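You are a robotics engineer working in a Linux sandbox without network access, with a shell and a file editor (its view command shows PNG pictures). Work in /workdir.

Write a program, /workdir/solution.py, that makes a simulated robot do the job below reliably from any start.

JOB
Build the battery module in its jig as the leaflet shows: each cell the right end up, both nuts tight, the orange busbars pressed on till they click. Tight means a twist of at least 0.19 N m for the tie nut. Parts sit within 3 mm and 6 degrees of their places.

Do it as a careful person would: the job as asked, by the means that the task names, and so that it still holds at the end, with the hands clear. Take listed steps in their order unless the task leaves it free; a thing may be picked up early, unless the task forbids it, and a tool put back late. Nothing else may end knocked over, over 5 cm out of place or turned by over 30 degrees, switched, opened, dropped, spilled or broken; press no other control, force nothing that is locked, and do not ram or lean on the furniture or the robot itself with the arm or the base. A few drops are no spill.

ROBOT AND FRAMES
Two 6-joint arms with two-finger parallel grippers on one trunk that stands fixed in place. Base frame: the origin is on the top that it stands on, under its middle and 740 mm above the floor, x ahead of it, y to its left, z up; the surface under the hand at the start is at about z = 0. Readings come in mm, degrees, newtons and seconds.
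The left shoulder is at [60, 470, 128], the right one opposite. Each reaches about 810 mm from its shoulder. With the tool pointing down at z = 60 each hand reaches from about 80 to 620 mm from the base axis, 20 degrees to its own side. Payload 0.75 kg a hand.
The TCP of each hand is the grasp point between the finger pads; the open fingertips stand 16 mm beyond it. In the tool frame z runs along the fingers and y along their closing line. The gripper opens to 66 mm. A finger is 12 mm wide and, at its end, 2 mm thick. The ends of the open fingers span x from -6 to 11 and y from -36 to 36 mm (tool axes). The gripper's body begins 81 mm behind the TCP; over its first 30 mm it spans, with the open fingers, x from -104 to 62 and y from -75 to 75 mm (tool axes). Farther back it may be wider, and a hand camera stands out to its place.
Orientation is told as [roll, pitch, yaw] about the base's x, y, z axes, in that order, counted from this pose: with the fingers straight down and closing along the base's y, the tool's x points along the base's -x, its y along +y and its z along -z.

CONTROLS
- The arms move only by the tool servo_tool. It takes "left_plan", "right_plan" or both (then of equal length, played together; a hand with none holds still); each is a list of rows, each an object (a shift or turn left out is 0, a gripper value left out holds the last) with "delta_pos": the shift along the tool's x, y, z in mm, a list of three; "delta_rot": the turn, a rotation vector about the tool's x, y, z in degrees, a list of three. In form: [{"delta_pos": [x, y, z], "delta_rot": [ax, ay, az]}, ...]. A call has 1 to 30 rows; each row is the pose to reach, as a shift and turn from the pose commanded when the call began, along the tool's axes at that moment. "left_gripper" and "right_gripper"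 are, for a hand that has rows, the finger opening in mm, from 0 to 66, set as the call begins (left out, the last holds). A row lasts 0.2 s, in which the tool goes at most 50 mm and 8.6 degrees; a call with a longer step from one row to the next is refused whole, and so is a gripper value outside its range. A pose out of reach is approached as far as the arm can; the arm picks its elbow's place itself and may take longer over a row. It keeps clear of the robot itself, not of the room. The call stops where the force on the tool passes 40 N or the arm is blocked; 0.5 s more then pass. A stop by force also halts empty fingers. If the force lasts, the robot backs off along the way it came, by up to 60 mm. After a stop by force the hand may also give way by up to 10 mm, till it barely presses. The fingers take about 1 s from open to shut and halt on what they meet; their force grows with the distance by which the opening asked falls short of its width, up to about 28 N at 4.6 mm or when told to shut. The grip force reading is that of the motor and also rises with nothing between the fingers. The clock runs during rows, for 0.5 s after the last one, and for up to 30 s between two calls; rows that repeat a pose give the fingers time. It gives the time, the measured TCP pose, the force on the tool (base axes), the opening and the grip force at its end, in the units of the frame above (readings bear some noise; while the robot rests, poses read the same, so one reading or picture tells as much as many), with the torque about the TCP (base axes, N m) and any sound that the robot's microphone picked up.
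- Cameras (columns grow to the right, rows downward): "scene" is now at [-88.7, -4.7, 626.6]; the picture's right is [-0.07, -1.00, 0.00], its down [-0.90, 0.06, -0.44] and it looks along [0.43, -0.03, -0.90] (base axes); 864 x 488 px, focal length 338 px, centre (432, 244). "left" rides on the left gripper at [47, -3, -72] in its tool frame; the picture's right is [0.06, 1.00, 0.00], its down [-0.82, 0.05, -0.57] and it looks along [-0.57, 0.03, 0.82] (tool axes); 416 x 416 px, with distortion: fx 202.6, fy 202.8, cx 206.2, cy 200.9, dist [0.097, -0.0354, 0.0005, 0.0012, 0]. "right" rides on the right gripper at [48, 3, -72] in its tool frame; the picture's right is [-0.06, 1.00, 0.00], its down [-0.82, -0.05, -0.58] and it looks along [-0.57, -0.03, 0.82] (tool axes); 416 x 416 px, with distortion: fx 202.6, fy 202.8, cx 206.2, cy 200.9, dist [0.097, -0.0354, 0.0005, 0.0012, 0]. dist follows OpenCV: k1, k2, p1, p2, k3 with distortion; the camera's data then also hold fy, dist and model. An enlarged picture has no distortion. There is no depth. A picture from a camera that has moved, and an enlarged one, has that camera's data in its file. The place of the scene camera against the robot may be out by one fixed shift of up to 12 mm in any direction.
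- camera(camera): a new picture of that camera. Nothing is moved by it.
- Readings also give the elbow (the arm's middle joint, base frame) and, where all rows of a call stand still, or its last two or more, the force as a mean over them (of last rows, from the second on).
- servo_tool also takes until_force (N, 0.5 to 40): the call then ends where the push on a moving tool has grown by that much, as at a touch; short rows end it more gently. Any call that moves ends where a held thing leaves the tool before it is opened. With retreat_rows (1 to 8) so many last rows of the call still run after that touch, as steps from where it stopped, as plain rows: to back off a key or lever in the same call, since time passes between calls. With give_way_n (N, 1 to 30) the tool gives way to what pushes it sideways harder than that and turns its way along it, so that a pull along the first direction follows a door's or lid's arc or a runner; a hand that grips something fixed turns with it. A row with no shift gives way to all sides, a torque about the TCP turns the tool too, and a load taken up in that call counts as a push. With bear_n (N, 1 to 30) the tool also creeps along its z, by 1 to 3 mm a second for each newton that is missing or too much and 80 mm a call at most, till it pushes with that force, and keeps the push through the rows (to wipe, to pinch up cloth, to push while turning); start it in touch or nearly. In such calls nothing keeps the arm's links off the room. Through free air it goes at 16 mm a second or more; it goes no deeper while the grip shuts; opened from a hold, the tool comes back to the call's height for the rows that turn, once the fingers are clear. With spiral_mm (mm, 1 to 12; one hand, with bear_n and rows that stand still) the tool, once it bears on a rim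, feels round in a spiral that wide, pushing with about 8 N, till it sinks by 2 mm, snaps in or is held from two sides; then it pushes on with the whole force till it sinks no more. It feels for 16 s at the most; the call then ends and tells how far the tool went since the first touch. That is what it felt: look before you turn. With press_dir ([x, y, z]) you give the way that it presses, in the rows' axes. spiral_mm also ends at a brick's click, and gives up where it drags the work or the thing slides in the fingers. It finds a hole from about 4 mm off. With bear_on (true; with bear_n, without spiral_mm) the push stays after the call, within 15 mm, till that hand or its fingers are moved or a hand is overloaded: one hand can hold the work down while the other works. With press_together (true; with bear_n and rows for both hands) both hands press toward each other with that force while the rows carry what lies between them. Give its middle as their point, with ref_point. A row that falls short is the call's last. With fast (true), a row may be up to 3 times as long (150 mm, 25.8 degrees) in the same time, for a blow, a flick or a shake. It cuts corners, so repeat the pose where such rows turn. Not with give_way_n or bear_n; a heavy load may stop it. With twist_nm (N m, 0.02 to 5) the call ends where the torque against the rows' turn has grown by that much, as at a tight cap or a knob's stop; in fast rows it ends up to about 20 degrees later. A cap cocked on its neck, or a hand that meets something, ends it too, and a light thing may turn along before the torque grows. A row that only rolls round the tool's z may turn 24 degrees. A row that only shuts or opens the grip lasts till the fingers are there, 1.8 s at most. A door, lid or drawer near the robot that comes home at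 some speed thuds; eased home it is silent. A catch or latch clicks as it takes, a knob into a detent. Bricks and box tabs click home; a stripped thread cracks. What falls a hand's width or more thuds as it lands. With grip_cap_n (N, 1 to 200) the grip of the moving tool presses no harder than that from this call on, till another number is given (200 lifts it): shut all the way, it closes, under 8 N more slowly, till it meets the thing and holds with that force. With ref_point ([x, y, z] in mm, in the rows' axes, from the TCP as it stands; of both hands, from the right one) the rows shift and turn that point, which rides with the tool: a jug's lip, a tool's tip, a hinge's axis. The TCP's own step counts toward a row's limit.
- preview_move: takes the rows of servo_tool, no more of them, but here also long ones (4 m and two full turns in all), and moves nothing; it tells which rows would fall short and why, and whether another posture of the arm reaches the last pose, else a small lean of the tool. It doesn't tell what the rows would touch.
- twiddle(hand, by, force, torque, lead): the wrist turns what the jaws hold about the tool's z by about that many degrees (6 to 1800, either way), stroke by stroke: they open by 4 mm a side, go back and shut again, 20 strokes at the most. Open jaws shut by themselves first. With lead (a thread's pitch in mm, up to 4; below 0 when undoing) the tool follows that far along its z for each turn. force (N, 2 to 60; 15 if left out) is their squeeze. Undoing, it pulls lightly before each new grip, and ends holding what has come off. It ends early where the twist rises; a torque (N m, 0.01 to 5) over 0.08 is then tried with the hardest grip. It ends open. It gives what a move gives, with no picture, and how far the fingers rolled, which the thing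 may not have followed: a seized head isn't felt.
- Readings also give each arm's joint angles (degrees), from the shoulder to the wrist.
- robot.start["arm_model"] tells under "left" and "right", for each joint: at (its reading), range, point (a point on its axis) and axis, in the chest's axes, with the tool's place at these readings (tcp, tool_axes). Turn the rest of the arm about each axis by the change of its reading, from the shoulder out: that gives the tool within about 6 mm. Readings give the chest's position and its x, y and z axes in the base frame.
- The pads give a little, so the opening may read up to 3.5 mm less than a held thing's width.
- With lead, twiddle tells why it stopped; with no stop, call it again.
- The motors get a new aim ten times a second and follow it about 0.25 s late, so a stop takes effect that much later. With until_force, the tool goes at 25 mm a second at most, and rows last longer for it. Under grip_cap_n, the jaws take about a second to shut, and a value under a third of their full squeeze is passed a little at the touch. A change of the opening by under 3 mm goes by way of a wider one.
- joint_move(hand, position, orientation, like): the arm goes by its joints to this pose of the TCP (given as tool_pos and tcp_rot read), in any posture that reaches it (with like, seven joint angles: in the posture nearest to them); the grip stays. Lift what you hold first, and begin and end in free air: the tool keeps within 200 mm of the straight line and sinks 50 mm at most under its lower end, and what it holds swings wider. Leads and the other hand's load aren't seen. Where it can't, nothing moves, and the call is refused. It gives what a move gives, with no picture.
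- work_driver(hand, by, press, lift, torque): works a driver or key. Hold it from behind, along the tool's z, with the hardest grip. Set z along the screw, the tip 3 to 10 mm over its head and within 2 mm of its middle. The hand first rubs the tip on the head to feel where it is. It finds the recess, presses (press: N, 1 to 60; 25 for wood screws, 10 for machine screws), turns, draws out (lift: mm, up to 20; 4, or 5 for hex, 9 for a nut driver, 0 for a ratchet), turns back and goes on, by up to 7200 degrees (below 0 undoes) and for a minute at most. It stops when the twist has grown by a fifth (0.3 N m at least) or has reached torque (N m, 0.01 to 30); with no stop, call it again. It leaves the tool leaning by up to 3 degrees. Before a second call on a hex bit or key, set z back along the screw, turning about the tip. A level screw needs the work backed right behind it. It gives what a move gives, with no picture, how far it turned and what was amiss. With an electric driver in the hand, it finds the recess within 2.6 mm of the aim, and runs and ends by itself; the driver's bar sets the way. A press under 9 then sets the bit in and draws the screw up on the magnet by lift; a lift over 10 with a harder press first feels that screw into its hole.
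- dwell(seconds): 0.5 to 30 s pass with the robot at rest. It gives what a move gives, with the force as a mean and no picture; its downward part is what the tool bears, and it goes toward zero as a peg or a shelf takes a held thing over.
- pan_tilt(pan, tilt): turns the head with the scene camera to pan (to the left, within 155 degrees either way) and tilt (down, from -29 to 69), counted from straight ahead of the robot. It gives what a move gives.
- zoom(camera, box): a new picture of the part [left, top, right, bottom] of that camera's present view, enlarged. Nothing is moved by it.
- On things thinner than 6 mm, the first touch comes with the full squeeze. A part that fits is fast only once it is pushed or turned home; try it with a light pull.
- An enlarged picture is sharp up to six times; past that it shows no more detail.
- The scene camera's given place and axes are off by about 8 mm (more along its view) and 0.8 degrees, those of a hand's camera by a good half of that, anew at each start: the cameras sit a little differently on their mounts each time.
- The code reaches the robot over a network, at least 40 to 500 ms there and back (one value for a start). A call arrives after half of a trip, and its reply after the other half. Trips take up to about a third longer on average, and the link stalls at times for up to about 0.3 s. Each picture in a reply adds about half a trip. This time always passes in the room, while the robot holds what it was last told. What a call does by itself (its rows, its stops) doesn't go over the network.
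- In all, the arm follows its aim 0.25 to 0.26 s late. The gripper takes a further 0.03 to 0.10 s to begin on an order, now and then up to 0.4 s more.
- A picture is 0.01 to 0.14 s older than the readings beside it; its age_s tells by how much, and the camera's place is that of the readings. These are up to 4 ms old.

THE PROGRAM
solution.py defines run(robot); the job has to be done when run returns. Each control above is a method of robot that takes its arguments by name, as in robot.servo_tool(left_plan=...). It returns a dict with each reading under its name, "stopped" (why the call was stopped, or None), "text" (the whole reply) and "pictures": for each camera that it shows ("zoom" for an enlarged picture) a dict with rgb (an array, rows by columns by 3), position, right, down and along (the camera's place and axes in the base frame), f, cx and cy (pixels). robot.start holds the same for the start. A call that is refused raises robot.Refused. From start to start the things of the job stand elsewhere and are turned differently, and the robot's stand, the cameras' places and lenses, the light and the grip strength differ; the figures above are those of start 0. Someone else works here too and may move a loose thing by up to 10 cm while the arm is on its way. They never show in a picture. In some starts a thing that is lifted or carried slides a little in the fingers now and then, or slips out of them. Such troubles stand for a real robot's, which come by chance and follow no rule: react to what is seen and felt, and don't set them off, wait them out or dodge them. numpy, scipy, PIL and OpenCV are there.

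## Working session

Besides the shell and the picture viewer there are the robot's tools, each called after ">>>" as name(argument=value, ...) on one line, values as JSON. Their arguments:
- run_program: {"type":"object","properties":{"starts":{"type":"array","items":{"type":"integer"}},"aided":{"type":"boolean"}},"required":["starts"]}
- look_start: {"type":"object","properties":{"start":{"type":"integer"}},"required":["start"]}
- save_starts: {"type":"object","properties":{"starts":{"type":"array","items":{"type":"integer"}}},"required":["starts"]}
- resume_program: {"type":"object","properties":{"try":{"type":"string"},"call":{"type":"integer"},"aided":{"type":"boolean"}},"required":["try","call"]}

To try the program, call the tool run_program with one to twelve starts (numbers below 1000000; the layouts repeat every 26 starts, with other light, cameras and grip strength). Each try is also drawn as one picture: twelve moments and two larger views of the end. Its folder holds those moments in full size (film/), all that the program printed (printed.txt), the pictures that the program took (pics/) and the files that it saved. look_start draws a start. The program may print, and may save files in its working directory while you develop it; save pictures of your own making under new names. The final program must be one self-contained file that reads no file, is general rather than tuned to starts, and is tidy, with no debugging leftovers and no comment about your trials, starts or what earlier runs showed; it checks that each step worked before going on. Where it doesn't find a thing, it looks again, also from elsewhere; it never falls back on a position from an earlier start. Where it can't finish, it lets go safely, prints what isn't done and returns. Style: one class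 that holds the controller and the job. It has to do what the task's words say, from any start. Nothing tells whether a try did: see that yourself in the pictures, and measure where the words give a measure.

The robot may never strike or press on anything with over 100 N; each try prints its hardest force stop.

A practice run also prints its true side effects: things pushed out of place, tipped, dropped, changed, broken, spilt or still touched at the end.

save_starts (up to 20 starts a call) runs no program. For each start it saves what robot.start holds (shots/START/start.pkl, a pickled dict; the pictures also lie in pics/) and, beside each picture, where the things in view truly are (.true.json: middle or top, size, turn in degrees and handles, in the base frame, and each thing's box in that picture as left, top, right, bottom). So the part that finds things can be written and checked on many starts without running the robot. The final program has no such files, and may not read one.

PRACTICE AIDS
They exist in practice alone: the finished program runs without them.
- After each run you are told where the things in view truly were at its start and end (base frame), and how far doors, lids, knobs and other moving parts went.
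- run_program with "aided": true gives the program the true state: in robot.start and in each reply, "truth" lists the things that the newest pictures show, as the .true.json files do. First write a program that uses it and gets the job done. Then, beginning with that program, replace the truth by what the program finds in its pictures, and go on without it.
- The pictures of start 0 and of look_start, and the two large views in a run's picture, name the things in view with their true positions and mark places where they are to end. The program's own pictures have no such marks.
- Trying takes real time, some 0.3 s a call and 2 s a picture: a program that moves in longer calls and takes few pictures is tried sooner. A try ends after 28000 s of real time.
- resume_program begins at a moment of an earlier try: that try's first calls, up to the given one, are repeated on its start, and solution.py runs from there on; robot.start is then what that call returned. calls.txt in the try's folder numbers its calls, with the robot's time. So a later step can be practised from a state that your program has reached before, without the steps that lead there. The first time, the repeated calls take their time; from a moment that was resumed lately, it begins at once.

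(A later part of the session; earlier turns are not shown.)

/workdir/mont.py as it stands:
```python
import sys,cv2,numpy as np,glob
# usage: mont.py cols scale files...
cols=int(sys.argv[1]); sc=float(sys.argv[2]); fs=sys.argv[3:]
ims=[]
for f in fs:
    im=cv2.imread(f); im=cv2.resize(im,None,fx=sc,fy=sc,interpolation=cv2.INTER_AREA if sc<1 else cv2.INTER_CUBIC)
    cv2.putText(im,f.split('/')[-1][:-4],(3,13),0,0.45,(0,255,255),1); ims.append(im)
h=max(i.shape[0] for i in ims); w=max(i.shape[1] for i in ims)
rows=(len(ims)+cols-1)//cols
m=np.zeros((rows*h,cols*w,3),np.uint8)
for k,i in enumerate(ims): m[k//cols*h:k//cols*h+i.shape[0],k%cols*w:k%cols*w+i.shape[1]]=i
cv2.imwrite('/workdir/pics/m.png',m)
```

```bash
cd /workdir && cat src/e_core.py; cat devtail.py; cat x13.py; cat x2.py; cat final.sh build.sh
```

```text
class Assembler:
    """Estimates where everything is, steers the arms and does the job."""

    def __init__(self, robot):
        self.robot = robot
        self.bodies, self.cov = [], np.zeros((0, 0))
        self.head = self.add_body('scene')
        self.arms = [self.add_arm(name, side) for name, side in (('left', 1), ('right', -1))]
        self.parts, self.spare = [], []
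        self.doubted, self.searched, self.tried = [], [], []  # finds, searches and grips that came to nothing
        self.todo, self.built, self.placed, self.clicked = list(LEAFLET), {}, None, False
        self.stand = self.add_body('stand')
        for camera in [self.head] + [arm.camera for arm in self.arms]:
            camera.lens = make_view(robot.start['pictures'][camera.kind])
        self.take_in(robot.start)

    # ------------------------------------------------------------ the filter
    # A body has a pose T in its parent's frame and six entries in the filter: a shift and a turn.

    def add_body(self, kind, parent=None, T=None, doubt=np.zeros(6)):
        size = len(self.cov)
        body = Record(kind=kind, slot=slice(size, size + 6), shape=MODELS.get(kind), arm=None, floor=-99.0,
                      fallen=False, end_on=False)
        self.bodies.append(body)
        self.cov = np.pad(self.cov, (0, 6))
        self.put(body, parent, np.eye(4) if T is None else T, doubt)
        return body

    def add_arm(self, name, side):
        start = self.robot.start
        chain = make_chain(start['arm_model'][name], start['chest position'], LEAN_BACK if side > 0 else 60.0)
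        arm = Record(name=name, side=side, chain=chain, q=chain.rest, aim=chain.rest, load=None, opening=None,
                     parked=False, stopped=True, offsets=np.zeros(6),
                     lag=LAG.copy(), lag_cov=np.array([np.diag(doubt ** 2) for doubt in LAG_DOUBT]))
        arm.sense = np.sign(chain.axes[5] @ chain.tool[:3, 2])  # of the last joint, about the tool's z
        arm.base = self.add_body('base', doubt=[1.0, 1.0, 1.0, 0.1, 0.1, 0.1])
        arm.joints = self.add_body('joints', arm.base, doubt=np.full(6, 1.5))
        arm.joints.arm = arm
        arm.tool = self.add_body('tool', arm.joints, doubt=WOBBLE)
        arm.fingers = self.add_body('fingers', arm.tool)
        mount = inv(read_pose(start, name)) @ camera_pose(start['pictures'][name])
        arm.camera = self.add_body(name, arm.tool, mount, [4.5, 4.5, 5.0, 0.6, 0.6, 0.6])
        return arm

    def put(self, body, parent, T, doubt):
        """Forgets what was known about a body's pose and begins anew."""
        body.parent, body.T = parent, T
        self.cov[body.slot] = self.cov[:, body.slot] = 0.0
        self.loosen(body, doubt)

    def loosen(self, body, doubt, pivot=None):
        """The body may have moved by so much, turning about a point of its parent's frame or about its origin."""
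        rates = np.eye(6) if pivot is None else lever(body.T[:3, 3] - pivot)
        self.cov[body.slot, body.slot] += rates @ np.diag(np.square(doubt)) @ rates.T

    def locate(self, body):
        """A body's pose in the base frame, and its step for each entry of the filter."""
        if body is None:
            return np.eye(4), np.zeros((6, len(self.cov)))
        outer, rates = self.locate(body.parent)
        inner, own = forward(body.arm.chain, body.arm.q + body.arm.offsets) if body.arm else (body.T, np.eye(6))
        T = outer @ inner
        rates = lever(T[:3, 3] - outer[:3, 3]) @ rates
        rates[:, body.slot] += turned(outer[:3, :3]) @ own
        return T, rates

    def where(self, body):
        return self.locate(body)[0]

    def between(self, frame, body):
        """Like locate, but in the frame of another body."""
        (A, by_frame), (B, by_body) = self.locate(frame), self.locate(body)
        return inv(A) @ B, turned(A[:3, :3].T) @ (by_body - lever(B[:3, 3] - A[:3, 3]) @ by_frame)

    def hand_over(self, body, parent):
        """From now on the body moves with another parent."""
        T, rates = self.between(parent, body)
        change = np.eye(len(self.cov))
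        change[body.slot] = rates
        body.parent, body.T, self.cov = parent, T, change @ self.cov @ change.T

    def correct(self, rates, information, pull, noise):
        """Takes in a measurement of six values that change with the filter's entries at these rates."""
        shared = self.cov @ rates.T
        gain = shared @ np.linalg.inv(np.eye(6) + information @ (rates @ shared + noise))
        self.cov = self.cov - gain @ information @ shared.T
        self.cov = (self.cov + self.cov.T) / 2
        for body, step in zip(self.bodies, (gain @ pull).reshape(-1, 6)):
            if body.arm:
                body.arm.offsets = body.arm.offsets + step
            else:
                body.T = nudge(body.T, step)

    def moved_to(self, arm, T, near):
        """Notes a reading of the tool's pose; the part of its error that depends on the posture fades."""
        q = inverse(arm.chain, T, near)
        step = gap(T, forward(arm.chain, arm.q)[0])
        keep = np.exp(-(norm(step[:3]) + 2 * norm(step[3:])) / WOBBLE_RANGE)
        arm.q, arm.tool.T = q, nudge(np.eye(4), keep * gap(arm.tool.T, np.eye(4)))
        self.cov[arm.tool.slot] *= keep
        self.cov[:, arm.tool.slot] *= keep
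        self.loosen(arm.tool, WOBBLE * np.sqrt(1 - keep ** 2))

    # ------------------------------------------------------------ seeing

    def picture(self, camera, points=None):
        """A view from a camera, enlarged around the given points of the base frame."""
        box = [0, 0, *camera.lens.size.tolist()]
        if points is not None:
            box = frame_around(camera.lens, apply(inv(self.where(camera)), points), 5.0 if camera is self.head else 2.0)
        view = make_view(self.robot.zoom(camera=camera.kind, box=box)['pictures']['zoom'])
        view.camera = camera
        return view

    def in_sight(self, view, body, points):
        """Which of a body's points are in a view, with nothing else that is known in front of them."""
        camera, points = self.where(view.camera), apply(self.where(body), points)
        shown = in_picture(view, apply(inv(camera), points)) & (points[:, 2] > body.floor)
        for other in self.parts + [arm.fingers for arm in self.arms]:
            if other is not body and shown.any():
                inward = inv(self.where(other))
                eye, ends = apply(inward, camera[:3, 3]), apply(inward, points[shown])
                if other.kind == body.kind == 'busbar':  # an edge does not show against the same colour either
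                    ends = 2 * ends - eye
                shown[shown] = ~hidden(other.shape, eye, ends, 1.0)
        return shown

    def has_marks(self, view, body, T):
        """Whether a loose body that lies at T in the camera's axes has its colours at the right ends."""
        for points, red in body.shape.marks if body.parent is None else ():
            points = points[self.in_sight(view, body, points) & ~hidden(body.shape, inv(T)[:3, 3], points, -0.6)]
            if len(points) > 3 and (np.median(pixels_at(view, view.tints[..., RED], apply(T, points))) > 0.18) != red:
                return False
        return True

    def fit(self, view, body, within=None):
        """Looks for a body where it is expected in a view, or only within so many mm (across the view) and degrees."""
        expected, rates = self.between(view.camera, body)
        samples = facing(body.shape, inv(expected)[:3, 3])
        shown = self.in_sight(view, body, samples[0])
        if body.end_on and view.camera is not self.head:  # only its long edges are sure to stand out
            shown &= abs(samples[1][:, 0]) > 0.7
        samples = [column[shown] for column in samples]
        samples[4] |= body.fallen & (samples[3] != LIGHT)  # it shows little but its flanks
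        if samples[4].sum() < 14:
            return None
        noise = np.diag(np.square([0.1 + 0.0005 * norm(expected[:3, 3])] * 3 + [0.1] * 3))
        depth = np.outer(expected[:3, 3], expected[:3, 3])
        noise[:3, :3] += depth * (0.003 * (view.camera is self.head)) ** 2
        if body.kind == 'plate' and body.parent and body.parent.kind == 'tool':
            blind = [0, 9, 0, 9, 0, 9] if view.camera is self.head else [16, 0, 16, 0, 16, 0]  # side-on or end-on
            noise += turned(expected[:3, :3]) @ np.diag(blind) @ turned(expected[:3, :3]).T
        cov = rates @ self.cov @ rates.T + noise
        if within:
            cov = np.linalg.inv(np.linalg.inv(cov) + (np.eye(6) - np.pad(depth / depth.trace(), (0, 3))) / within ** 2)
        fit = fit_pose(view, samples, expected, cov, body.shape.bevel)
        fit.rates, fit.noise = rates, noise
        fit.good = (fit.share > LEAST_SHARE and fit.surprise < 5.5
                    and self.has_marks(view, body, nudge(expected, fit.step)))
        self.note_match(view, body, samples, expected, fit, fit.good)  #dev
        return fit

    def match(self, view, body, within=None):
        """Takes in what a view shows of a body: True if seen, False if not there, None if out of sight."""
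        fit = self.fit(view, body, within)
        if fit and fit.good:
            self.correct(fit.rates, fit.information, fit.pull, fit.noise)
        return fit and fit.good

    def around(self, part, margin=15.0):
        corners = part.shape.corners
        return apply(self.where(part), box(*np.c_[corners.min(0) - margin, corners.max(0) + margin]))

    def inspect(self, camera, part, points):
        """Whether a picture around some points shows a part; whatever else is near is matched too."""
        near = [other for other in self.parts if other is not part and other.kind != 'leaflet'
                and norm(self.where(other)[:3, 3] - points.mean(0)) < 170]
        landmarks = []
        if camera is self.head:
            self.loosen(camera, [1.5, 1.5, 1.5, 0.1, 0.1, 0.1])
            landmarks = [other for other in near if other.kind in ('jig', 'lower')]
        view = self.picture(camera, points)
        order = landmarks + [part] + [other for other in near if other not in landmarks]
        return [self.match(view, body) for body in order][len(landmarks)]

    # ------------------------------------------------------------ moving

    def take_in(self, reply):
        self.reply = reply
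        for sound in re.findall('snap|click|pop', reply['text'].partition('heard')[2]):
            self.clicked = sound != 'pop'
        for arm in self.arms:
            self.moved_to(arm, read_pose(reply, arm.name), np.array(reply[arm.name + '_joint angles'])[JOINTS])
            opening = reply[arm.name + '_grip_width']
            if arm.opening is None or abs(opening - arm.opening) > 0.2:
                arm.opening, arm.fingers.shape = opening, finger_model(opening)

    def call(self, control, **arguments):
        self.take_in(getattr(self.robot, control)(**arguments))
        return self.reply

    def as_read(self, arm, goal):
        """The pose that the arm reads when its tool truly is at the goal."""
        inner = inv(arm.base.T) @ goal @ inv(arm.tool.T)
        chain = Record(**{**vars(arm.chain), 'rest': arm.chain.rest - arm.offsets})
        return chain, inner

    def set_aim(self, arm):
        """Gives the arm a known aim again, about where it stands; rows count from the aim."""
        aim = self.lead(arm, arm.q, np.zeros(6)).clip(arm.chain.low, arm.chain.high)
        T = forward(arm.chain, aim)[0]
        angles = Rotation.from_matrix(T[:3, :3] @ DOWN).as_euler('xyz', degrees=True)
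        self.call('joint_move', hand=arm.name, position=T[:3, 3].tolist(), orientation=angles.tolist(),
                  like=np.insert(arm.q, 2, 0.0).tolist())
        arm.aim, arm.stopped = aim, False

    def play(self, arm, aims, opening=None):
        """Sends joint aims as rows; False if the arm was stopped on the way."""
        aims = within_steps(arm.chain, [arm.aim] + aims)
        grip = {} if opening is None else {arm.name + '_gripper': float(opening)}
        for first in range(0, len(aims), 20):
            inward, some = inv(forward(arm.chain, arm.aim)[0]), aims[first:first + 20]
            steps = [gap(inward @ forward(arm.chain, aim)[0], np.eye(4)) for aim in some]
            if not self.servo(arm, [row(step[:3], step[3:]) for step in steps], **grip):
                return False
            arm.aim = some[-1]
        return True

    def servo(self, arm, rows, **options):
        """One call of rows; after a stop, the arm's aim is where it stands."""
        reply = self.call('servo_tool', **{arm.name + '_plan': rows}, **options)
        stopped = reply['stopped'] or 'out of reach' in reply['text']
        if stopped:
            arm.aim, arm.stopped = arm.q, True
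        return not stopped

    def roll(self, arm, angle, **options):
        """Turns the tool about its z with the last joint alone; False if it was stopped."""
        aim, count = arm.aim + arm.sense * angle * np.eye(6)[5], int(abs(angle) / 20) + 1
        rows = [row(turn=angle * min(k / count, 1.0) * Z) for k in range(1, count + 2)]
        done = self.servo(arm, rows, **options)
        arm.aim = aim if done else arm.aim
        return done

    def lag_terms(self, arm, q, ways):
        return lag_terms(arm.chain, q, ways, KINDS[arm.load.kind].mass if arm.load else 0.0)

    def lead(self, arm, q, ways):
        """The aim at which joints that move these ways come to rest at q."""
        return q + (self.lag_terms(arm, q, ways) * arm.lag).sum(1)

    def follow(self, arm, path, opening=None, free=True):
        """Leads each joint along a path by as much as it trails; free moves also teach how much that is."""
        start, steps, arm.parked = arm.q, np.diff([arm.q] + path, axis=0), False
        ways = np.clip(steps * len(path) / 0.08, -1, 1)
        aims = [self.lead(arm, q, way) for q, way in zip([start] + path, [ways[0], *ways])]
        done = self.play(arm, aims + aims[-1:], opening)
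        self.note_move(arm, start, path[-1], ways[-1], free)  #dev
        if free and not done and arm.load and not self.holds(arm):
            raise RuntimeError('it has slipped out of the hand')
        if free and (not done or abs(path[-1] - arm.q).max() > 6):
            arm.stopped = True
            raise RuntimeError(f'the {arm.name} arm did not get where it was sent')
        touching = self.reply[arm.name + '_force'][2] > 11
        if free and touching and forward(arm.chain, arm.q)[0][2, 3] > forward(arm.chain, path[-1])[0][2, 3] + 5:
            raise RuntimeError(f'something is in the way of the {arm.name} hand')
        if free and not touching:
            terms = self.lag_terms(arm, arm.q, ways[-1])
            for lag, cov, term, miss in zip(arm.lag, arm.lag_cov, terms, path[-1] - arm.q):
                cov[0, 0] += 0.05 ** 2
                gain = cov @ term / (term @ cov @ term + 0.18 ** 2) * abs(term[2])
                lag += gain * np.clip(miss, -1.0, 1.0)
                cov -= np.outer(gain, term @ cov)

    def move(self, arm, goal, pace=20.0, free=True):
        """A straight move of the tool; one that is not free may touch something."""
        chain, inner = self.as_read(arm, goal)
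        self.follow(arm, straight(chain, arm.q, inner, pace), free=free)

    def lift(self, arm, height):
        """Up and out of touch."""
        self.move(arm, raised(self.where(arm.tool), height), 8.0, free=False)

    def settle(self, arm, goal, points, tolerance):
        """Moves again until some points of the tool's frame are where the goal has them."""
        for _ in range(8):
            miss = apply(self.where(arm.tool), points) - apply(goal, points)
            if np.linalg.norm(miss * (1, 1, 0.35), axis=1).max() < tolerance:
                return
            self.move(arm, goal)

    def intrusion(self, points):
        """How deep each point lies in what is too tall to be passed over."""
        return np.max([self.depth_in(thing, points) for thing in self.loose('leaflet') + [self.stand]], axis=0)

    def has_room(self, T):
        hand = apply(T, HAND)
        return hand[:, :2].max() < FARTHEST and self.intrusion(hand).max() < 15

    def travel(self, arm, goal, opening=None):
        """Up, across above the low things and around the tall ones, and down."""
        if not self.has_room(goal):
            raise RuntimeError('there is no room for the hand')
        if arm.stopped:
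            self.set_aim(arm)
        chain, inner = self.as_read(arm, goal)
        part = arm.load
        load = [apply(part.T, np.vstack([part.shape.corners, part.shape.rows[::4, :3]]))] if part else []
        underside = np.vstack([arm.fingers.shape.corners] + load)
        hull = np.vstack([HAND, finger_points(arm.opening)] + load)

        def above(T):
            return raised(T, max(0.0, CLEAR_HEIGHT - apply(T, underside)[:, 2].min()))

        def crowding(poses):
            depths = self.intrusion(np.vstack([apply(T, hull) for T in poses])).reshape(len(poses), -1).max(1)
            return np.square(np.maximum(depths + LEEWAY, 0.0)).sum()
        up = straight(chain, arm.q, above(forward(chain, arm.q)[0]), 25.0)
        over = posture(chain, above(inner))
        across = swing(chain, up[-1], over, underside, crowding)
        self.follow(arm, up + across + straight(chain, over, inner, 20.0), opening)

    def grip(self, arm, opening):
        self.play(arm, [arm.aim] * (5 if opening == 0 else 3), opening)

    def park(self, but=None):
        for arm in self.arms:
            if arm is not but and not arm.parked:
                self.travel(arm, hand_pose((330, 440 * arm.side, 230), 180))
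                arm.parked = True


# ================= development wrapper (not part of the final program)
import pickle, os, time
np.set_printoptions(precision=2, suppress=True, linewidth=170)
class Tally:
    def __init__(s, robot): s.r = robot; s.truth = None; s.n = 0; s.start = robot.start; s.Refused = robot.Refused; s.texts = open('replies.txt', 'w')
    def __getattr__(s, name):
        f = getattr(s.r, name)
        def g(**k):
            s.n += 1; r = f(**k)
            if 'truth' in r: s.truth = r['truth']['things'] if isinstance(r['truth'], dict) else r['truth']
            if name not in ('zoom', 'camera'):
                extra = [l for l in r['text'].split('\n') if not l.startswith(('left_', 'right_', 'chest', 'head pan', 't:', 'left joints allow', 'right joints allow'))]
                if extra or r['stopped']: s.texts.write(f"{s.n} {name} {r['stopped']} {extra}\n"); s.texts.flush()
            return r
        return g
class Dev(Assembler):
    def __init__(s, robot):
        s.moves = []; s.views = []; s.log = open('log.txt', 'w'); s.cur = None; s.t0 = time.time(); os.makedirs('v', exist_ok=True)
        super().__init__(Tally(robot))
    def say(s, *a): print(f'[{s.robot.n}]', *a, file=s.log, flush=True)
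    def note(s, *a): s.say('**', *a)
    def note_find(s, kind, grade, T, gs): s.say('found', kind, round(grade, 2), T[:3, 3], round(heading(T[:3, 0])))
    def picture(s, camera, points=None):
        s.flush(); view = super().picture(camera, points)
        s.cur = dict(n=s.robot.n, im=None, view=view, marks=[], cam=camera.kind, matches=[], q={a.name: a.q.copy() for a in s.arms},
                     load={a.name: a.load.kind if a.load else None for a in s.arms}, opening={a.name: a.opening for a in s.arms}, camT=s.where(camera))
        return view
    def flush(s):
        c, s.cur = s.cur, None
        if c is None: return
        v = c.pop('view'); sc = 1.5 if c['cam'] != 'scene' else 1
        raw = np.clip(v.rgb[:, :, ::-1], 0, 255).astype(np.uint8)
        im = cv2.resize(raw, None, fx=sc, fy=sc, interpolation=cv2.INTER_CUBIC)
        for uv, col in c.pop('marks'):
            for u in uv:
                if np.all(np.abs(u) < 5000): cv2.circle(im, tuple(int(round(a)) for a in ((u + 0.5) * sc - 0.5) * 16), 12, col, -1, cv2.LINE_AA, 4)
        cv2.imwrite(f"v/{c['n']:04d}.jpg", im, [1, 85])
        c.update(f=v.f, centre=v.centre, told=v.told, im=cv2.imencode('.jpg', raw, [1, 96])[1]); s.views.append(c)
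    def note_match(s, view, body, samples, expected, fit, found):
        T = nudge(expected, fit.step); R = s.where(view.camera)[:3, :3]
        s.say(f'   {view.camera.kind[0]} sees {body.kind}{body.slot.start // 6} {"ok" if found else "NO"} n={len(samples[0])} share={fit.share:.2f} surp={fit.surprise:.1f} step={turned(R) @ fit.step}')
        if s.cur and s.cur['view'] is view:
            s.cur['marks'].append((project(view, apply(T, samples[0])), (0, 255, 255) if found else (255, 0, 255)))
            s.cur['matches'].append(dict(kind=body.kind, id=body.slot.start // 6, found=found, T=T, expected=expected, info=fit.information, pull=fit.pull, share=fit.share, samples=samples, parent=body.parent.kind if body.parent else None))
    def follow(s, arm, path, opening=None, free=True):
        s.cur_path = (np.array(path), arm.load.T.copy() if arm.load else None); super().follow(arm, path, opening, free)
    def note_move(s, arm, start, goal, way, free):
        s.moves.append(dict(path=s.cur_path[0], loadT=s.cur_path[1], n=s.robot.n, arm=arm.name, start=start.copy(), goal=goal.copy(), q=arm.q.copy(), aim=arm.aim.copy(), way=way, free=free, load=arm.load.kind if arm.load else None,
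                            force=np.r_[s.reply[arm.name + '_force'], s.reply[arm.name + '_moment']], lag=arm.lag.copy()))
        e = gap(forward(arm.chain, arm.q)[0], forward(arm.chain, goal)[0])
        s.say(f'{arm.name[0]} move {"" if free else "(contact) "}to {s.where(arm.tool)[:3, 3].round(1)} err={e} F={s.reply[arm.name + "_force"]} g={arm.opening} {s.reply["stopped"] or ""}')
    def note_clues(s, kinds, spot, clues):
        pickle.dump(dict(kinds=kinds, spot=spot, truth=s.robot.truth, clues=[dict(im=cv2.imencode('.jpg', np.clip(c.view.rgb[:, :, ::-1], 0, 255).astype(np.uint8), [1, 97])[1], f=c.view.f, centre=c.view.centre, inward=c.inward) for c in clues]), open(f'clues_{s.robot.n}.pkl', 'wb'))
    def state(s): return {k: v for k, v in vars(s).items() if k not in ('robot', 'log', 'moves', 'views', 'cur', 't0', 'reply', 'cur_path')}
    def checkpoint(s, name):
        s.say('CHECKPOINT', name, f't={s.reply["t"]} real={time.time() - s.t0:.0f}')
        lenses = [(c, c.lens) for c in [s.head] + [a.camera for a in s.arms]]
        for c, l in lenses: c.lens = Record(size=l.size, f=l.f, centre=l.centre)
        pickle.dump((s.robot.n, s.state(), {k: v for k, v in s.reply.items() if k != 'pictures'}), open(f'cp_{name}.pkl', 'wb'))
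    def finish(s):
        s.flush(); pickle.dump(dict(moves=s.moves, views=s.views, chains={a.name: a.chain for a in s.arms}), open('dev.pkl', 'wb'))
        print(f'calls {s.robot.n} t={s.reply["t"]} real={time.time() - s.t0:.0f} cpu={time.process_time():.0f}')
def resumed(robot, path):
    s = Dev.__new__(Dev); n, state, s.reply = pickle.load(open(path, 'rb')); vars(s).update(state)
    s.moves = []; s.views = []; s.log = open('log.txt', 'w'); s.cur = None; s.t0 = time.time(); os.makedirs('v', exist_ok=True)
    s.robot = Tally(robot); s.robot.n = n; vars(s).setdefault('searched', [])
    for a in s.arms: a.fingers.shape = finger_model(a.opening)
    for b in s.bodies:
        if b.kind in MODELS and b.kind != "stand": b.shape = MODELS[b.kind]
        vars(b).setdefault('fallen', False); vars(b).setdefault('end_on', False)
    return s


def run(robot):
    import glob
    best = None
    for d in glob.glob('/workdir/runs/061_start*'):
        n, state, reply = pickle.load(open(d + '/cp_13.pkl', 'rb'))
        miss = norm(np.subtract(reply['left_tool_pos'], robot.start['left_tool_pos'])) + abs(reply['t'] - robot.start['t']) / 10
        if best is None or miss < best[0]: best = miss, d
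    print(best)
    s = resumed(robot, best[1] + '/cp_13.pkl')
    s.stand.shape = stand_model()
    s.todo = s.todo[:2]
    s.missing_all = s.missing
    try: s.build()
    finally: s.finish()
def run(robot):
    s = Dev(robot)
    try:
        s.build()
    finally:
        s.finish()
#!/bin/sh
# final.sh : the program without its development lines
cd /workdir && ./build.sh && grep -v '#dev$' solution.py > /tmp/final.py && cp /tmp/final.py solution.py && python -m py_compile solution.py && wc -l solution.py
#!/bin/sh
# build.sh [tail files...] : concatenates the sources into solution.py
cd /workdir && cat src/a_geom.py src/b_vision.py src/b2_fit.py src/c_parts.py src/d_kin.py src/d2_fallen.py src/e_core.py src/f_job.py src/g_steps.py "$@" > solution.py && python -m py_compile solution.py
```

```bash
cd /workdir && cat src/d_kin.py | head -160; grep -n "MISHAP\|CHECKPOINT\|\*\* choice\|found" runs/064_start312/log.txt | tail -70
```

```text
# ---------------------------------------------------------------- the arms

JOINTS = [0, 1, 3, 4, 5, 6]  # the entries of a joint reading that move
# How far each joint trails its aim, to begin with, by the terms of lag_terms; and how unsure that is.
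LAG = np.array([[0, 0, 0.16, 0], [0.09, 0.18, 0.21, 0.1], [0, 0.1, 0.15, 0.05],
                [0, 0, 0.17, 0], [0, 0, 0.2, 0], [0, 0, 0.2, 0]])
LAG_DOUBT = np.array([[0.05, 0, 0.05, 0], [0.3, 0.05, 0.1, 0.03], [0.3, 0.1, 0.1, 0.03],
                      [0.05, 0.3, 0.05, 0], [0.1, 0.5, 0.05, 0], [0.05, 0, 0.05, 0]])
LEAN_BACK = 14.0  # of the left upper arm, which has a wall behind it
LEAST_BEND = 22.0  # of the elbow
PAD = np.array([2.5, 0.0, 10.0])  # where the fingers hold, in the tool's frame
CREEP, SLIDE = [0.3, 0.1, 0.3, 0.15, 0.7, 0.15], [4.0, 0.3, 4.0, 0.7, 8.0, 0.7]  # how a load may move in the fingers
WOBBLE = np.array([0.7, 0.7, 0.7, 0.25, 0.25, 0.25])  # the part of the tool's error that changes with the posture
WOBBLE_RANGE = 250.0  # over so long a move it changes
FARTHEST = 660.0  # that a hand may go ahead or to the side; the table stands in a corner of the room
CLEAR_HEIGHT = 125.0  # above every part that stands on the table
LEEWAY = 35.0  # that a free move keeps from what is taller
AWKWARD = 14.0  # a strain from which on a small part is first brought nearer
TRIES = 10
LEAST_SHARE = 0.5  # of a body's edges that a picture has to show
SURE_GRADE = 1.2  # of 2 at best, for a part that is found; a poorer likeness is the last resort


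def make_chain(description, chest, lean_back):
    def column(key):
        return np.array(description[key], float)[JOINTS]
    low, high = column('range').T + [[3.0], [-3.0]]
    low[1:3] = -lean_back, LEAST_BEND
    axes = Rotation.from_matrix(np.array(description['tool_axes']).T).as_matrix()
    return Record(rest=column('at'), low=low, high=high, points=column('point') + chest,
                  axes=column('axis') / np.linalg.norm(column('axis'), axis=1, keepdims=True),
                  tool=pose(np.add(description['tcp'], chest), axes))


def forward(chain, q):
    """The tool's pose at these joint angles, and its step for a degree of each joint."""
    T, points, axes = np.eye(4), [], []
    for point, axis, angle in zip(chain.points, chain.axes, q - chain.rest):
        points.append(apply(T, point))
        axes.append(T[:3, :3] @ axis)
        R = rot(axis * angle)
        T = T @ pose(point - R @ point, R)
    T = T @ chain.tool
    return T, np.c_[np.cross(axes, T[:3, 3] - points) * RAD, axes].T


def lag_terms(chain, q, ways, mass):
    """What a joint's lag is made of: a constant, the weight it bears, and friction, which grows with that weight."""
    T, rates = forward(chain, q)
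    weight = sum(share * (lever(-back * T[:3, 2]) @ rates)[2] for share, back in ((0.3, 200), (1.0, 110), (mass, 0)))
    weight = weight / (100 * RAD) - 1.2 * np.sin((q[1] + 11.3) * RAD) * (np.arange(6) == 1)
    return np.c_[np.ones(6), weight, ways, ways * abs(weight)]


def inverse(chain, goal, q):
    """Joint angles near q that bring the tool as near to the goal as the joints' ranges let it come."""
    for _ in range(25):
        T, rates = forward(chain, q)
        miss, free = gap(goal, T), np.ones(6, bool)
        for _ in range(2):
            step = np.linalg.solve((rates * free).T @ (rates * free) + 1e-3 * np.eye(6), (rates * free).T @ miss)
            free &= ~((q <= chain.low) & (step < 0) | (q >= chain.high) & (step > 0))
        q = np.clip(q + step / max(1.0, abs(step).max() / 15), chain.low, chain.high)
        if abs(step).max() < 2e-3:
            break
    return q


def posture(chain, goal):
    """Joint angles for a goal, with the elbow up and the wrist not flipped."""
    q = np.array([0.0, 15.0, 80.0, 0.0, 85.0, 0.0])
    now, wanted = (heading(apply(T, -200 * Z) - chain.points[0]) for T in (forward(chain, q)[0], goal))
    q[0] = wrap(wanted - now) * chain.axes[0, 2]
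    T, rates = forward(chain, q)
    q[5] = wrap(heading(goal[:3, 1]) - heading(T[:3, 1])) * rates[5, 5]
    return inverse(chain, goal, np.clip(q, chain.low, chain.high))


def straight(chain, q, goal, pace):
    """Joint angles along a straight move, `pace` mm apart at most."""
    start = forward(chain, q)[0]
    step, path = gap(goal, start), [q]
    count = int(max(norm(step[:3]) / pace, norm(step[3:]) / 4)) + 1
    for share in np.arange(1, count + 1) / count:
        path.append(inverse(chain, nudge(start, share * step), path[-1]))
    return path[1:]


def swing(chain, start, end, underside, crowding):
    """Joint angles along a free move on which the points `underside` sink no lower than at its ends.

    It bulges ahead or back as far as that lessens the crowding of its poses.
    """
    def lowest(T):
        return apply(T, underside)[:, 2].min()
    A, B = forward(chain, start)[0], forward(chain, end)[0]
    count = int(max(norm(A[:3, 3] - B[:3, 3]) / 30, abs(end - start).max() / 6)) + 1
    shares = np.arange(1, count + 1) / count
    angles = start + np.outer(shares, end - start)
    poses = [forward(chain, q)[0] for q in angles]
    poses = [raised(T, (1 - share) * lowest(A) + share * lowest(B) - lowest(T)) for share, T in zip(shares, poses)]

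    def bulged(size):
        return [pose(size * np.sin(np.pi * share) * X) @ T for share, T in zip(shares, poses)]
    size = min(range(-150, 151, 25), key=lambda size: crowding(bulged(size)) + abs(size)) if crowding(poses) else 0
    return [inverse(chain, T, q) for T, q in zip(bulged(size), angles)]


def within_steps(chain, aims):
    """The joint aims that follow the first, with more put in where a row would be too long."""
    filled = []
    for before, after in zip(aims, aims[1:]):
        step = gap(forward(chain, after)[0], forward(chain, before)[0])
        count = int(max(norm(step[:3]) / 46, norm(step[3:]) / 8)) + 1
        filled += [before + (after - before) * k / count for k in range(1, count + 1)]
    return filled


def read_pose(reply, name):
    axes = Rotation.from_euler('xyz', reply[name + '_tcp_rot'], degrees=True).as_matrix() @ DOWN
    return pose(reply[name + '_tool_pos'], axes)


def row(shift=(0, 0, 0), turn=(0, 0, 0)):
    return {'delta_pos': [float(v) for v in shift], 'delta_rot': [float(v) for v in turn]}


def hand_pose(at, yaw, tilt=0.0):
    """The tool at a point with its camera toward yaw; a tilt leans the wrist toward that side."""
    return pose(at, rot((yaw + 180) * Z) @ DOWN @ rot(-tilt * Y))


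def grip_pose(kind, side, tilt=0.0, shift=0.0):
    """The tool in the frame of a part that it holds.  A nut has to be on the tool's own axis."""
    return pose(yaw=side) @ hand_pose((shift, 0, KINDS[kind].pad), 0, tilt) @ pose(-PAD * (kind != 'nut', 1, 1))


def finger_points(opening):
    """Points on the backs of the two fingers, in the tool's frame."""
    wedge = [(3 + x * (5 + 0.28 * back), 1.8 + 0.42 * back, 16 - back) for x in (-1, 0, 1) for back in range(0, 53, 13)]
    points = np.vstack([wedge, box((-27, -7, 13, 33), (6, 27), (-38, -58))]) + opening / 2 * Y
    return np.vstack([points, points * (1, -1, 1)])


def is_small(part):
    return np.ptp(part.shape.corners[:, 0]) < 60


HAND = np.array([(x, y, -81.0) for x in (-104, -80, -55, -30, 0, 30, 62) for y in (-75, -50, -25, 0, 25, 50, 75)]
                + [(x, y, -60.0) for x in (35, 62) for y in (-15, 15)]
                + [(x, y, -38.0) for x in (-27, 33) for y in (-60, 60)]
                + [(x, y, z) for x in (-45, 45) for y in (-45, 45) for z in (-130.0, -180.0, -230.0)])
199:[16] found minus 1.74 [194. 184.   4.] 0
201:[16] found minus 1.74 [296.64 259.65   4.  ] 0
203:[16] found minus 1.63 [250.64 265.65   4.  ] 0
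335:[16] found plate 1.92 [424. 288.   0.] 96
362:[16] found busbar 1.91 [386.  46.   5.] 102
364:[16] found busbar 1.91 [ 410. -112.    5.] 96
366:[16] found busbar 1.88 [398. -32.   5.] 96
373:[16] found nut 1.84 [ 458. -219.    0.] 0
375:[16] found nut 1.84 [ 402. -228.    0.] 0
412:[38] ** choice lower right 1.4 0.5 0 [ -0.37   0.    21.3   18.82  -0.   179.01]
482:[81] CHECKPOINT 1 t=146.8 real=181
483:[81] ** choice minus left 4.8 0.5 0 [  0.01  -0.    69.31  -0.   -14.    -0.  ]
539:[110] CHECKPOINT 2 t=195.5 real=215
540:[110] ** choice minus left 8.6 0.6 220 [ -1.07   0.    69.25  -0.   -20.    -0.  ]
594:[135] CHECKPOINT 3 t=240.2 real=248
595:[135] ** choice minus left 2.4 0.5 220 [ 1.08 -0.   69.25 -0.   -8.   -0.  ]
648:[159] CHECKPOINT 4 t=281.3 real=276
649:[159] ** choice minus left 2.3 0.5 40 [ 1.08 -0.   69.25 -0.   -8.   -0.  ]
716:[191] CHECKPOINT 5 t=336.2 real=314
717:[191] ** choice minus left 4.3 0.4 160 [ 1.08 -0.   69.25 -0.   -8.   -0.  ]
771:[214] CHECKPOINT 6 t=380.9 real=346
772:[214] ** choice minus left 13.7 0.5 100 [ -2.14   0.    69.08  -0.   -26.    -0.  ]
840:[245] CHECKPOINT 7 t=442.5 real=388
841:[245] ** choice plus left 9.0 0.6 0 [ -1.07   0.    69.25  -0.   -20.    -0.  ]
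899:[275] CHECKPOINT 8 t=496.0 real=424
900:[275] ** choice plus left 11.7 0.7 240 [ -2.14   0.    69.08  -0.   -26.    -0.  ]
960:[304] CHECKPOINT 9 t=547.5 real=460
961:[304] ** choice plus left 3.9 0.4 100 [ 1.08 -0.   69.25 -0.   -8.   -0.  ]
1024:[331] CHECKPOINT 10 t=600.6 real=493
1025:[331] ** choice plus left 9.3 0.6 100 [  0.01  -0.    69.31  -0.   -14.    -0.  ]
1095:[361] CHECKPOINT 11 t=660.5 real=537
1096:[361] ** choice plus left 3.2 0.4 200 [ 1.08 -0.   69.25 -0.   -8.   -0.  ]
1162:[384] CHECKPOINT 12 t=702.9 real=569
1163:[384] ** choice plus left 7.4 0.5 120 [  0.01  -0.    69.31  -0.   -14.    -0.  ]
1232:[409] CHECKPOINT 13 t=755.7 real=607
1233:[409] ** choice plate left 2.3 0.5 180 [ 1.08 -0.   47.25 -0.   -8.   -0.  ]
1369:[437] CHECKPOINT 14 t=802.8 real=643
1370:[437] ** choice upper right 1.8 0.5 180 [ -1.08   0.    19.25  12.56  -0.   179.56]
1450:[468] CHECKPOINT 15 t=851.2 real=689
1451:[468] ** choice nut right 1.8 0.6 160 [  0.   0.  21.   0.   0. 180.]
1603:[608] CHECKPOINT 16 t=1097.5 real=934
1604:[608] ** choice nut right 653.6 0.6 80 [ 0.  0. 21.  0.  0. -0.]
1605:[608] ** choice nut right 1.1 0.0 180 [  3.42  -0.    20.4   31.26  -0.   177.27]
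1614:[618] ** MISHAP a tie nut it is not in the hand
1641:[639] ** choice nut right 713.2 0.6 100 [ 0.  0. 21.  0.  0. -0.]
1642:[639] ** choice nut right 0.6 0.0 200 [  3.42  -0.    20.4   31.26  -0.   177.27]
1652:[648] ** MISHAP a tie nut it is not in the hand
1679:[668] ** choice nut right 696.5 0.6 220 [  0.   0.  21.   0.   0. 180.]
1680:[668] ** choice nut right 0.0 0.0 160 [  3.42  -0.    20.4   31.26  -0.   177.27]
1697:[684] ** choice nut left 0.9 0.6 0 [ 0.  0. 21.  0.  0. -0.]
1910:[830] CHECKPOINT 17 t=1507.8 real=1324
1911:[830] ** choice busbar left 1.2 0.5 180 [ 1.08 -0.   28.25 -0.   -8.   -0.  ]
1934:[845] ** MISHAP a busbar it is not in the hand
1969:[877] ** choice busbar right 1.4 0.5 180 [ -1.08   0.    28.25  12.56  -0.   179.56]
1997:[895] ** MISHAP a busbar something is in the way of the right hand
2041:[934] ** choice busbar left 5.2 0.5 0 [  0.01  -0.    28.31  -0.   -14.    -0.  ]
2070:[949] ** MISHAP a busbar something is in the way of the left hand
2077:[956] ** MISHAP a busbar it was set down and needs a new look
2085:[968] found busbar 1.96 [418. 146.   5.] 138
2113:[988] ** choice busbar right 1.6 0.5 180 [ -1.08   0.    28.25  12.56  -0.   179.56]
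2141:[1006] ** MISHAP a busbar something is in the way of the right hand
2186:[1047] ** choice busbar left 4.2 0.5 0 [ 1.08 -0.   28.25 -0.   -8.   -0.  ]
2218:[1064] ** MISHAP a busbar something is in the way of the left hand
2265:[1105] ** choice busbar right 1.8 0.5 0 [ -1.08   0.    28.25  12.56  -0.   179.56]
2294:[1124] ** MISHAP a busbar something is in the way of the right hand
2340:[1165] ** choice busbar left 1.1 0.5 0 [ 1.08 -0.   28.25 -0.   -8.   -0.  ]
2371:[1180] ** MISHAP a busbar something is in the way of the left hand
2415:[1219] ** choice busbar right 4.8 0.5 0 [ -2.5   0.   28.    0.    0.  180. ]
2442:[1234] ** MISHAP a busbar something is in the way of the right hand
2450:[1243] ** MISHAP a busbar it was set down and needs a new look
```

```bash
cd /workdir && awk -F'[][]' '$2>=828 && $2<=875' runs/064_start312/log.txt | cut -c1-190 | grep -v "sees \(plus\|minus\)" | head -120; ls runs/064_start312/v | awk -F. '$1>=828 && $1<=900' | tr '\n' ' '
```

```text
[829]    l sees nut32 ok n=56 share=1.00 surp=1.8 step=[ 0.88 -0.33  0.99 -0.04 -0.11  0.  ]
[829]    l sees jig12 ok n=60 share=0.98 surp=2.5 step=[-0.94  0.22  0.58  0.33  0.2  -0.06]
[829]    l sees lower14 ok n=25 share=0.60 surp=2.2 step=[-0.19  0.34 -1.11  0.08  0.09  0.05]
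[829]    l sees upper15 ok n=69 share=0.55 surp=0.9 step=[ 0.2   0.07 -0.17 -0.03  0.03  0.07]
[829] ** nut [ 0.14 -0.09  0.63  0.82  0.14  0.  ]
[830] l move (contact) to [271.6  67.3 164. ] err=[ 2.06 -1.02  9.87 -1.42 -0.76  0.81] F=[0.6, 0.5, -5.4] g=37.9 
[830] CHECKPOINT 17 t=1507.8 real=1324
[830] ** choice busbar left 1.2 0.5 180 [ 1.08 -0.   28.25 -0.   -8.   -0.  ]
[833] l move to [392.2  50.5  97.8] err=[-0.79  0.48  0.02  0.09  0.21 -0.21] F=[1.2, -2.4, 4.3] g=47.2 
[834]    l sees busbar29 ok n=138 share=0.96 surp=1.4 step=[-0.46 -0.33  0.04  0.26 -0.13 -0.12]
[834]    l sees jig12 ok n=33 share=1.00 surp=1.7 step=[ 0.59  0.57 -0.4   0.04 -0.09 -0.12]
[834]    l sees busbar30 ok n=119 share=0.92 surp=2.0 step=[-0.06 -0.16  1.32 -0.11 -0.02 -0.02]
[834]    l sees busbar31 ok n=138 share=0.95 surp=3.7 step=[-0.73 -0.16  0.29  0.41  0.09  0.03]
[835] l move to [393.3  52.   51.1] err=[ 0.76  1.92 -1.35  0.2   0.05 -0.05] F=[1.9, -1.8, 3.4] g=47.2 
[836]    l sees busbar29 ok n=129 share=0.97 surp=1.8 step=[ 0.36  0.28 -0.28  0.28 -0.2   0.05]
[836]    l sees jig12 ok n=28 share=0.82 surp=2.5 step=[ 0.64  0.75 -0.41  0.01 -0.02 -0.09]
[836]    l sees busbar30 ok n=119 share=0.97 surp=1.5 step=[-0.05 -0.07  0.67 -0.21  0.1  -0.  ]
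[836]    l sees busbar31 ok n=118 share=0.86 surp=2.7 step=[-0.69 -0.17  0.13 -0.02  0.02  0.04]
[837] l move to [393.6  50.1  52.7] err=[ 1.22  0.13  0.39 -0.09 -0.04 -0.09] F=[0.1, 0.2, -2.9] g=47.2 
[838] l move to [390.9  51.1  48.3] err=[-1.48  1.13 -4.11  0.18  0.19 -0.12] F=[4.3, -3.9, -3.5] g=47.2 
[839] l move to [392.1  49.   54.5] err=[-0.28 -0.97  2.1   0.    0.06  0.09] F=[-1.8, 0.7, -4.9] g=47.2 
[840] l move to [392.3  49.5  51.8] err=[-0.17 -0.47 -0.58 -0.17 -0.17  0.11] F=[5.4, -7.3, 0.5] g=47.2 
[841] l move (contact) to [392.1  49.7  32.3] err=[-0.33 -0.3  -0.12 -0.16 -0.09  0.14] F=[1.7, -1.9, 3.6] g=47.2 
[842] ** gripped 35.1 21.2 [-0.5  -0.01 -1.87 -0.18  0.18  0.1 ]
[843] l move (contact) to [392.7  50.   76.6] err=[ 0.8  -0.01  1.1   0.2  -0.15  0.21] F=[0.6, -0.9, -4.8] g=35.1 
[844]    l sees busbar29 ok n=67 share=1.00 surp=1.7 step=[-0.51 -0.34 -1.43 -0.44 -0.35  0.08]
[844]    l sees jig12 ok n=32 share=0.88 surp=0.9 step=[ 0.41  0.38 -0.17  0.09 -0.04  0.01]
[844]    l sees busbar31 ok n=93 share=1.00 surp=2.9 step=[-0.88 -0.43  0.06 -0.2   0.01 -0.14]
[844] ** in hand [ 4.68  0.03 27.39 -0.48  7.67  0.06] 35.1
[845] l move to [274.7   9.6 136.7] err=[-0.32 -0.69 -4.61  0.28  0.17  0.11] F=[2.5, -2.4, 2.3] g=0.0 
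[845] ** MISHAP a busbar it is not in the hand
[847] l move (contact) to [274.8   9.6 171. ] err=[ 0.16 -0.04  4.52 -0.31 -0.19  0.03] F=[-0.2, 0.2, -4.5] g=9.9 
[848] l move to [333.1 438.8 230.1] err=[ 1.91 -1.11  0.21  0.05 -0.34 -0.29] F=[6.0, -2.2, 2.5] g=9.9 
[857]    s sees busbar30 ok n=127 share=0.98 surp=1.6 step=[ 2.06 -0.33 -2.35 -0.03  0.16 -0.03]
[857]    s sees busbar30 ok n=16 share=1.00 surp=1.4 step=[ 0.85  0.47 -0.33 -0.01  0.    0.01]
[857]    s sees busbar30 ok n=127 share=0.98 surp=1.3 step=[ 1.73 -0.31 -2.17 -0.07  0.09 -0.06]
[857]    s sees busbar31 ok n=127 share=0.95 surp=1.1 step=[ 1.11 -0.06 -1.37 -0.04  0.11 -0.04]
[857]    s sees busbar31 ok n=127 share=0.95 surp=0.8 step=[ 0.76 -0.14 -1.19 -0.05  0.05 -0.03]
[857]    s sees busbar29 NO n=43 share=0.74 surp=5.8 step=[ 3.63 -0.12  0.07 -0.82 13.04  0.73]
[859] l move to [380.  331.5 231.7] err=[-0.34  0.69  1.76 -0.06 -0.27 -0.27] F=[-3.9, 2.0, -4.1] g=66.0 
[860]    l sees jig12 ok n=79 share=0.90 surp=1.8 step=[ 0.23  1.4  -0.93  0.18  0.28  0.16]
[861] l move to [331.8  91.9 238.8] err=[ 0.85  0.99  8.83 -0.59 -0.54  0.13] F=[-5.7, 9.8, -5.6] g=66.0 
[862]    l sees jig12 ok n=93 share=0.99 surp=1.1 step=[0.1  0.64 0.47 0.15 0.02 0.01]
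[862]    l sees leaflet13 ok n=20 share=1.00 surp=3.4 step=[ 0.03 -1.35 -2.87 -0.45  0.02 -0.28]
[862]    l sees lower14 NO n=31 share=0.45 surp=2.3 step=[ 0.31 -0.85  0.15 -0.03  0.02  0.06]
[862]    l sees upper15 NO n=157 share=0.39 surp=1.9 step=[-0.64 -0.16 -0.36  0.03 -0.17  0.07]
[862]    l sees nut32 ok n=56 share=0.74 surp=1.0 step=[ 0.35  0.14 -0.23  0.    0.09 -0.01]
[863] l move to [154.3 198.3 231. ] err=[ 2.66 -2.12  1.23 -0.24 -0.01  0.13] F=[3.3, -6.0, 2.1] g=66.0 
[866] l move to [330.3 439.  232.2] err=[-0.81 -0.51  2.38 -0.13  0.24  0.17] F=[-3.1, 0.5, -0.8] g=66.0 
[868] r move to [ 378.5 -329.8  232.5] err=[-1.27 -0.2   2.52 -0.07 -0.14  0.02] F=[-2.7, -1.2, -1.5] g=66.0 
[869]    r sees jig12 ok n=95 share=0.86 surp=1.6 step=[ 0.62 -0.57  0.57 -0.06  0.22 -0.2 ]
[869]    r sees lower14 ok n=17 share=0.82 surp=1.5 step=[-0.17  0.38  0.67 -0.    0.04 -0.02]
[869]    r sees upper15 ok n=17 share=0.53 surp=2.1 step=[-0.28 -0.67 -0.23  0.14 -0.08  0.05]
[870] r move to [329.1 -93.  238.1] err=[-1.04 -2.91  7.84  0.1  -0.59 -0.13] F=[-6.9, -10.3, -6.5] g=66.0 
[871]    r sees jig12 ok n=98 share=1.00 surp=1.3 step=[-0.12  1.    0.45 -0.01  0.04 -0.02]
[871]    r sees leaflet13 ok n=23 share=1.00 surp=0.9 step=[-0.41 -0.31 -0.4  -0.02  0.04 -0.05]
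[871]    r sees lower14 NO n=65 share=0.24 surp=2.4 step=[-0.37 -0.67 -1.06 -0.13  0.03 -0.04]
[871]    r sees upper15 ok n=295 share=0.67 surp=3.1 step=[-0.34 -1.21 -0.08  0.17 -0.07  0.11]
[871]    r sees busbar30 ok n=133 share=1.00 surp=1.1 step=[-0.29  0.17 -0.26  0.01  0.03 -0.  ]
[871]    r sees busbar31 ok n=20 share=1.00 surp=0.4 step=[-0.14 -0.02 -0.05 -0.01  0.    0.01]
[871]    r sees nut33 ok n=58 share=0.76 surp=2.1 step=[-0.48 -0.07  0.61  0.02 -0.05 -0.03]
[872] r move to [ 150.8 -199.4  230.2] err=[ 1.34  0.79  0.24 -0.31 -0.11 -0.09] F=[2.9, 4.8, 1.5] g=66.0 
[873]    r sees jig12 ok n=59 share=1.00 surp=1.5 step=[-1.12  0.17  0.07 -0.19  0.03  0.18]
0829.jpg 0834.jpg 0836.jpg 0844.jpg 0849.jpg 0850.jpg 0851.jpg 0852.jpg 0853.jpg 0854.jpg 0855.jpg 0856.jpg 0857.jpg 0860.jpg 0862.jpg 0864.jpg 0869.jpg 0871.jpg 0873.jpg 0880.jpg 0882.jpg 0889.jpg 0891.jpg 0894.jpg 0897.jpg 0900.jpg 
```

```bash
cd /workdir && python mont.py 2 0.9 runs/064_start312/v/0853.jpg runs/064_start312/v/0862.jpg runs/064_start312/v/0871.jpg runs/064_start312/v/0891.jpg
```

```text
(no output)
```

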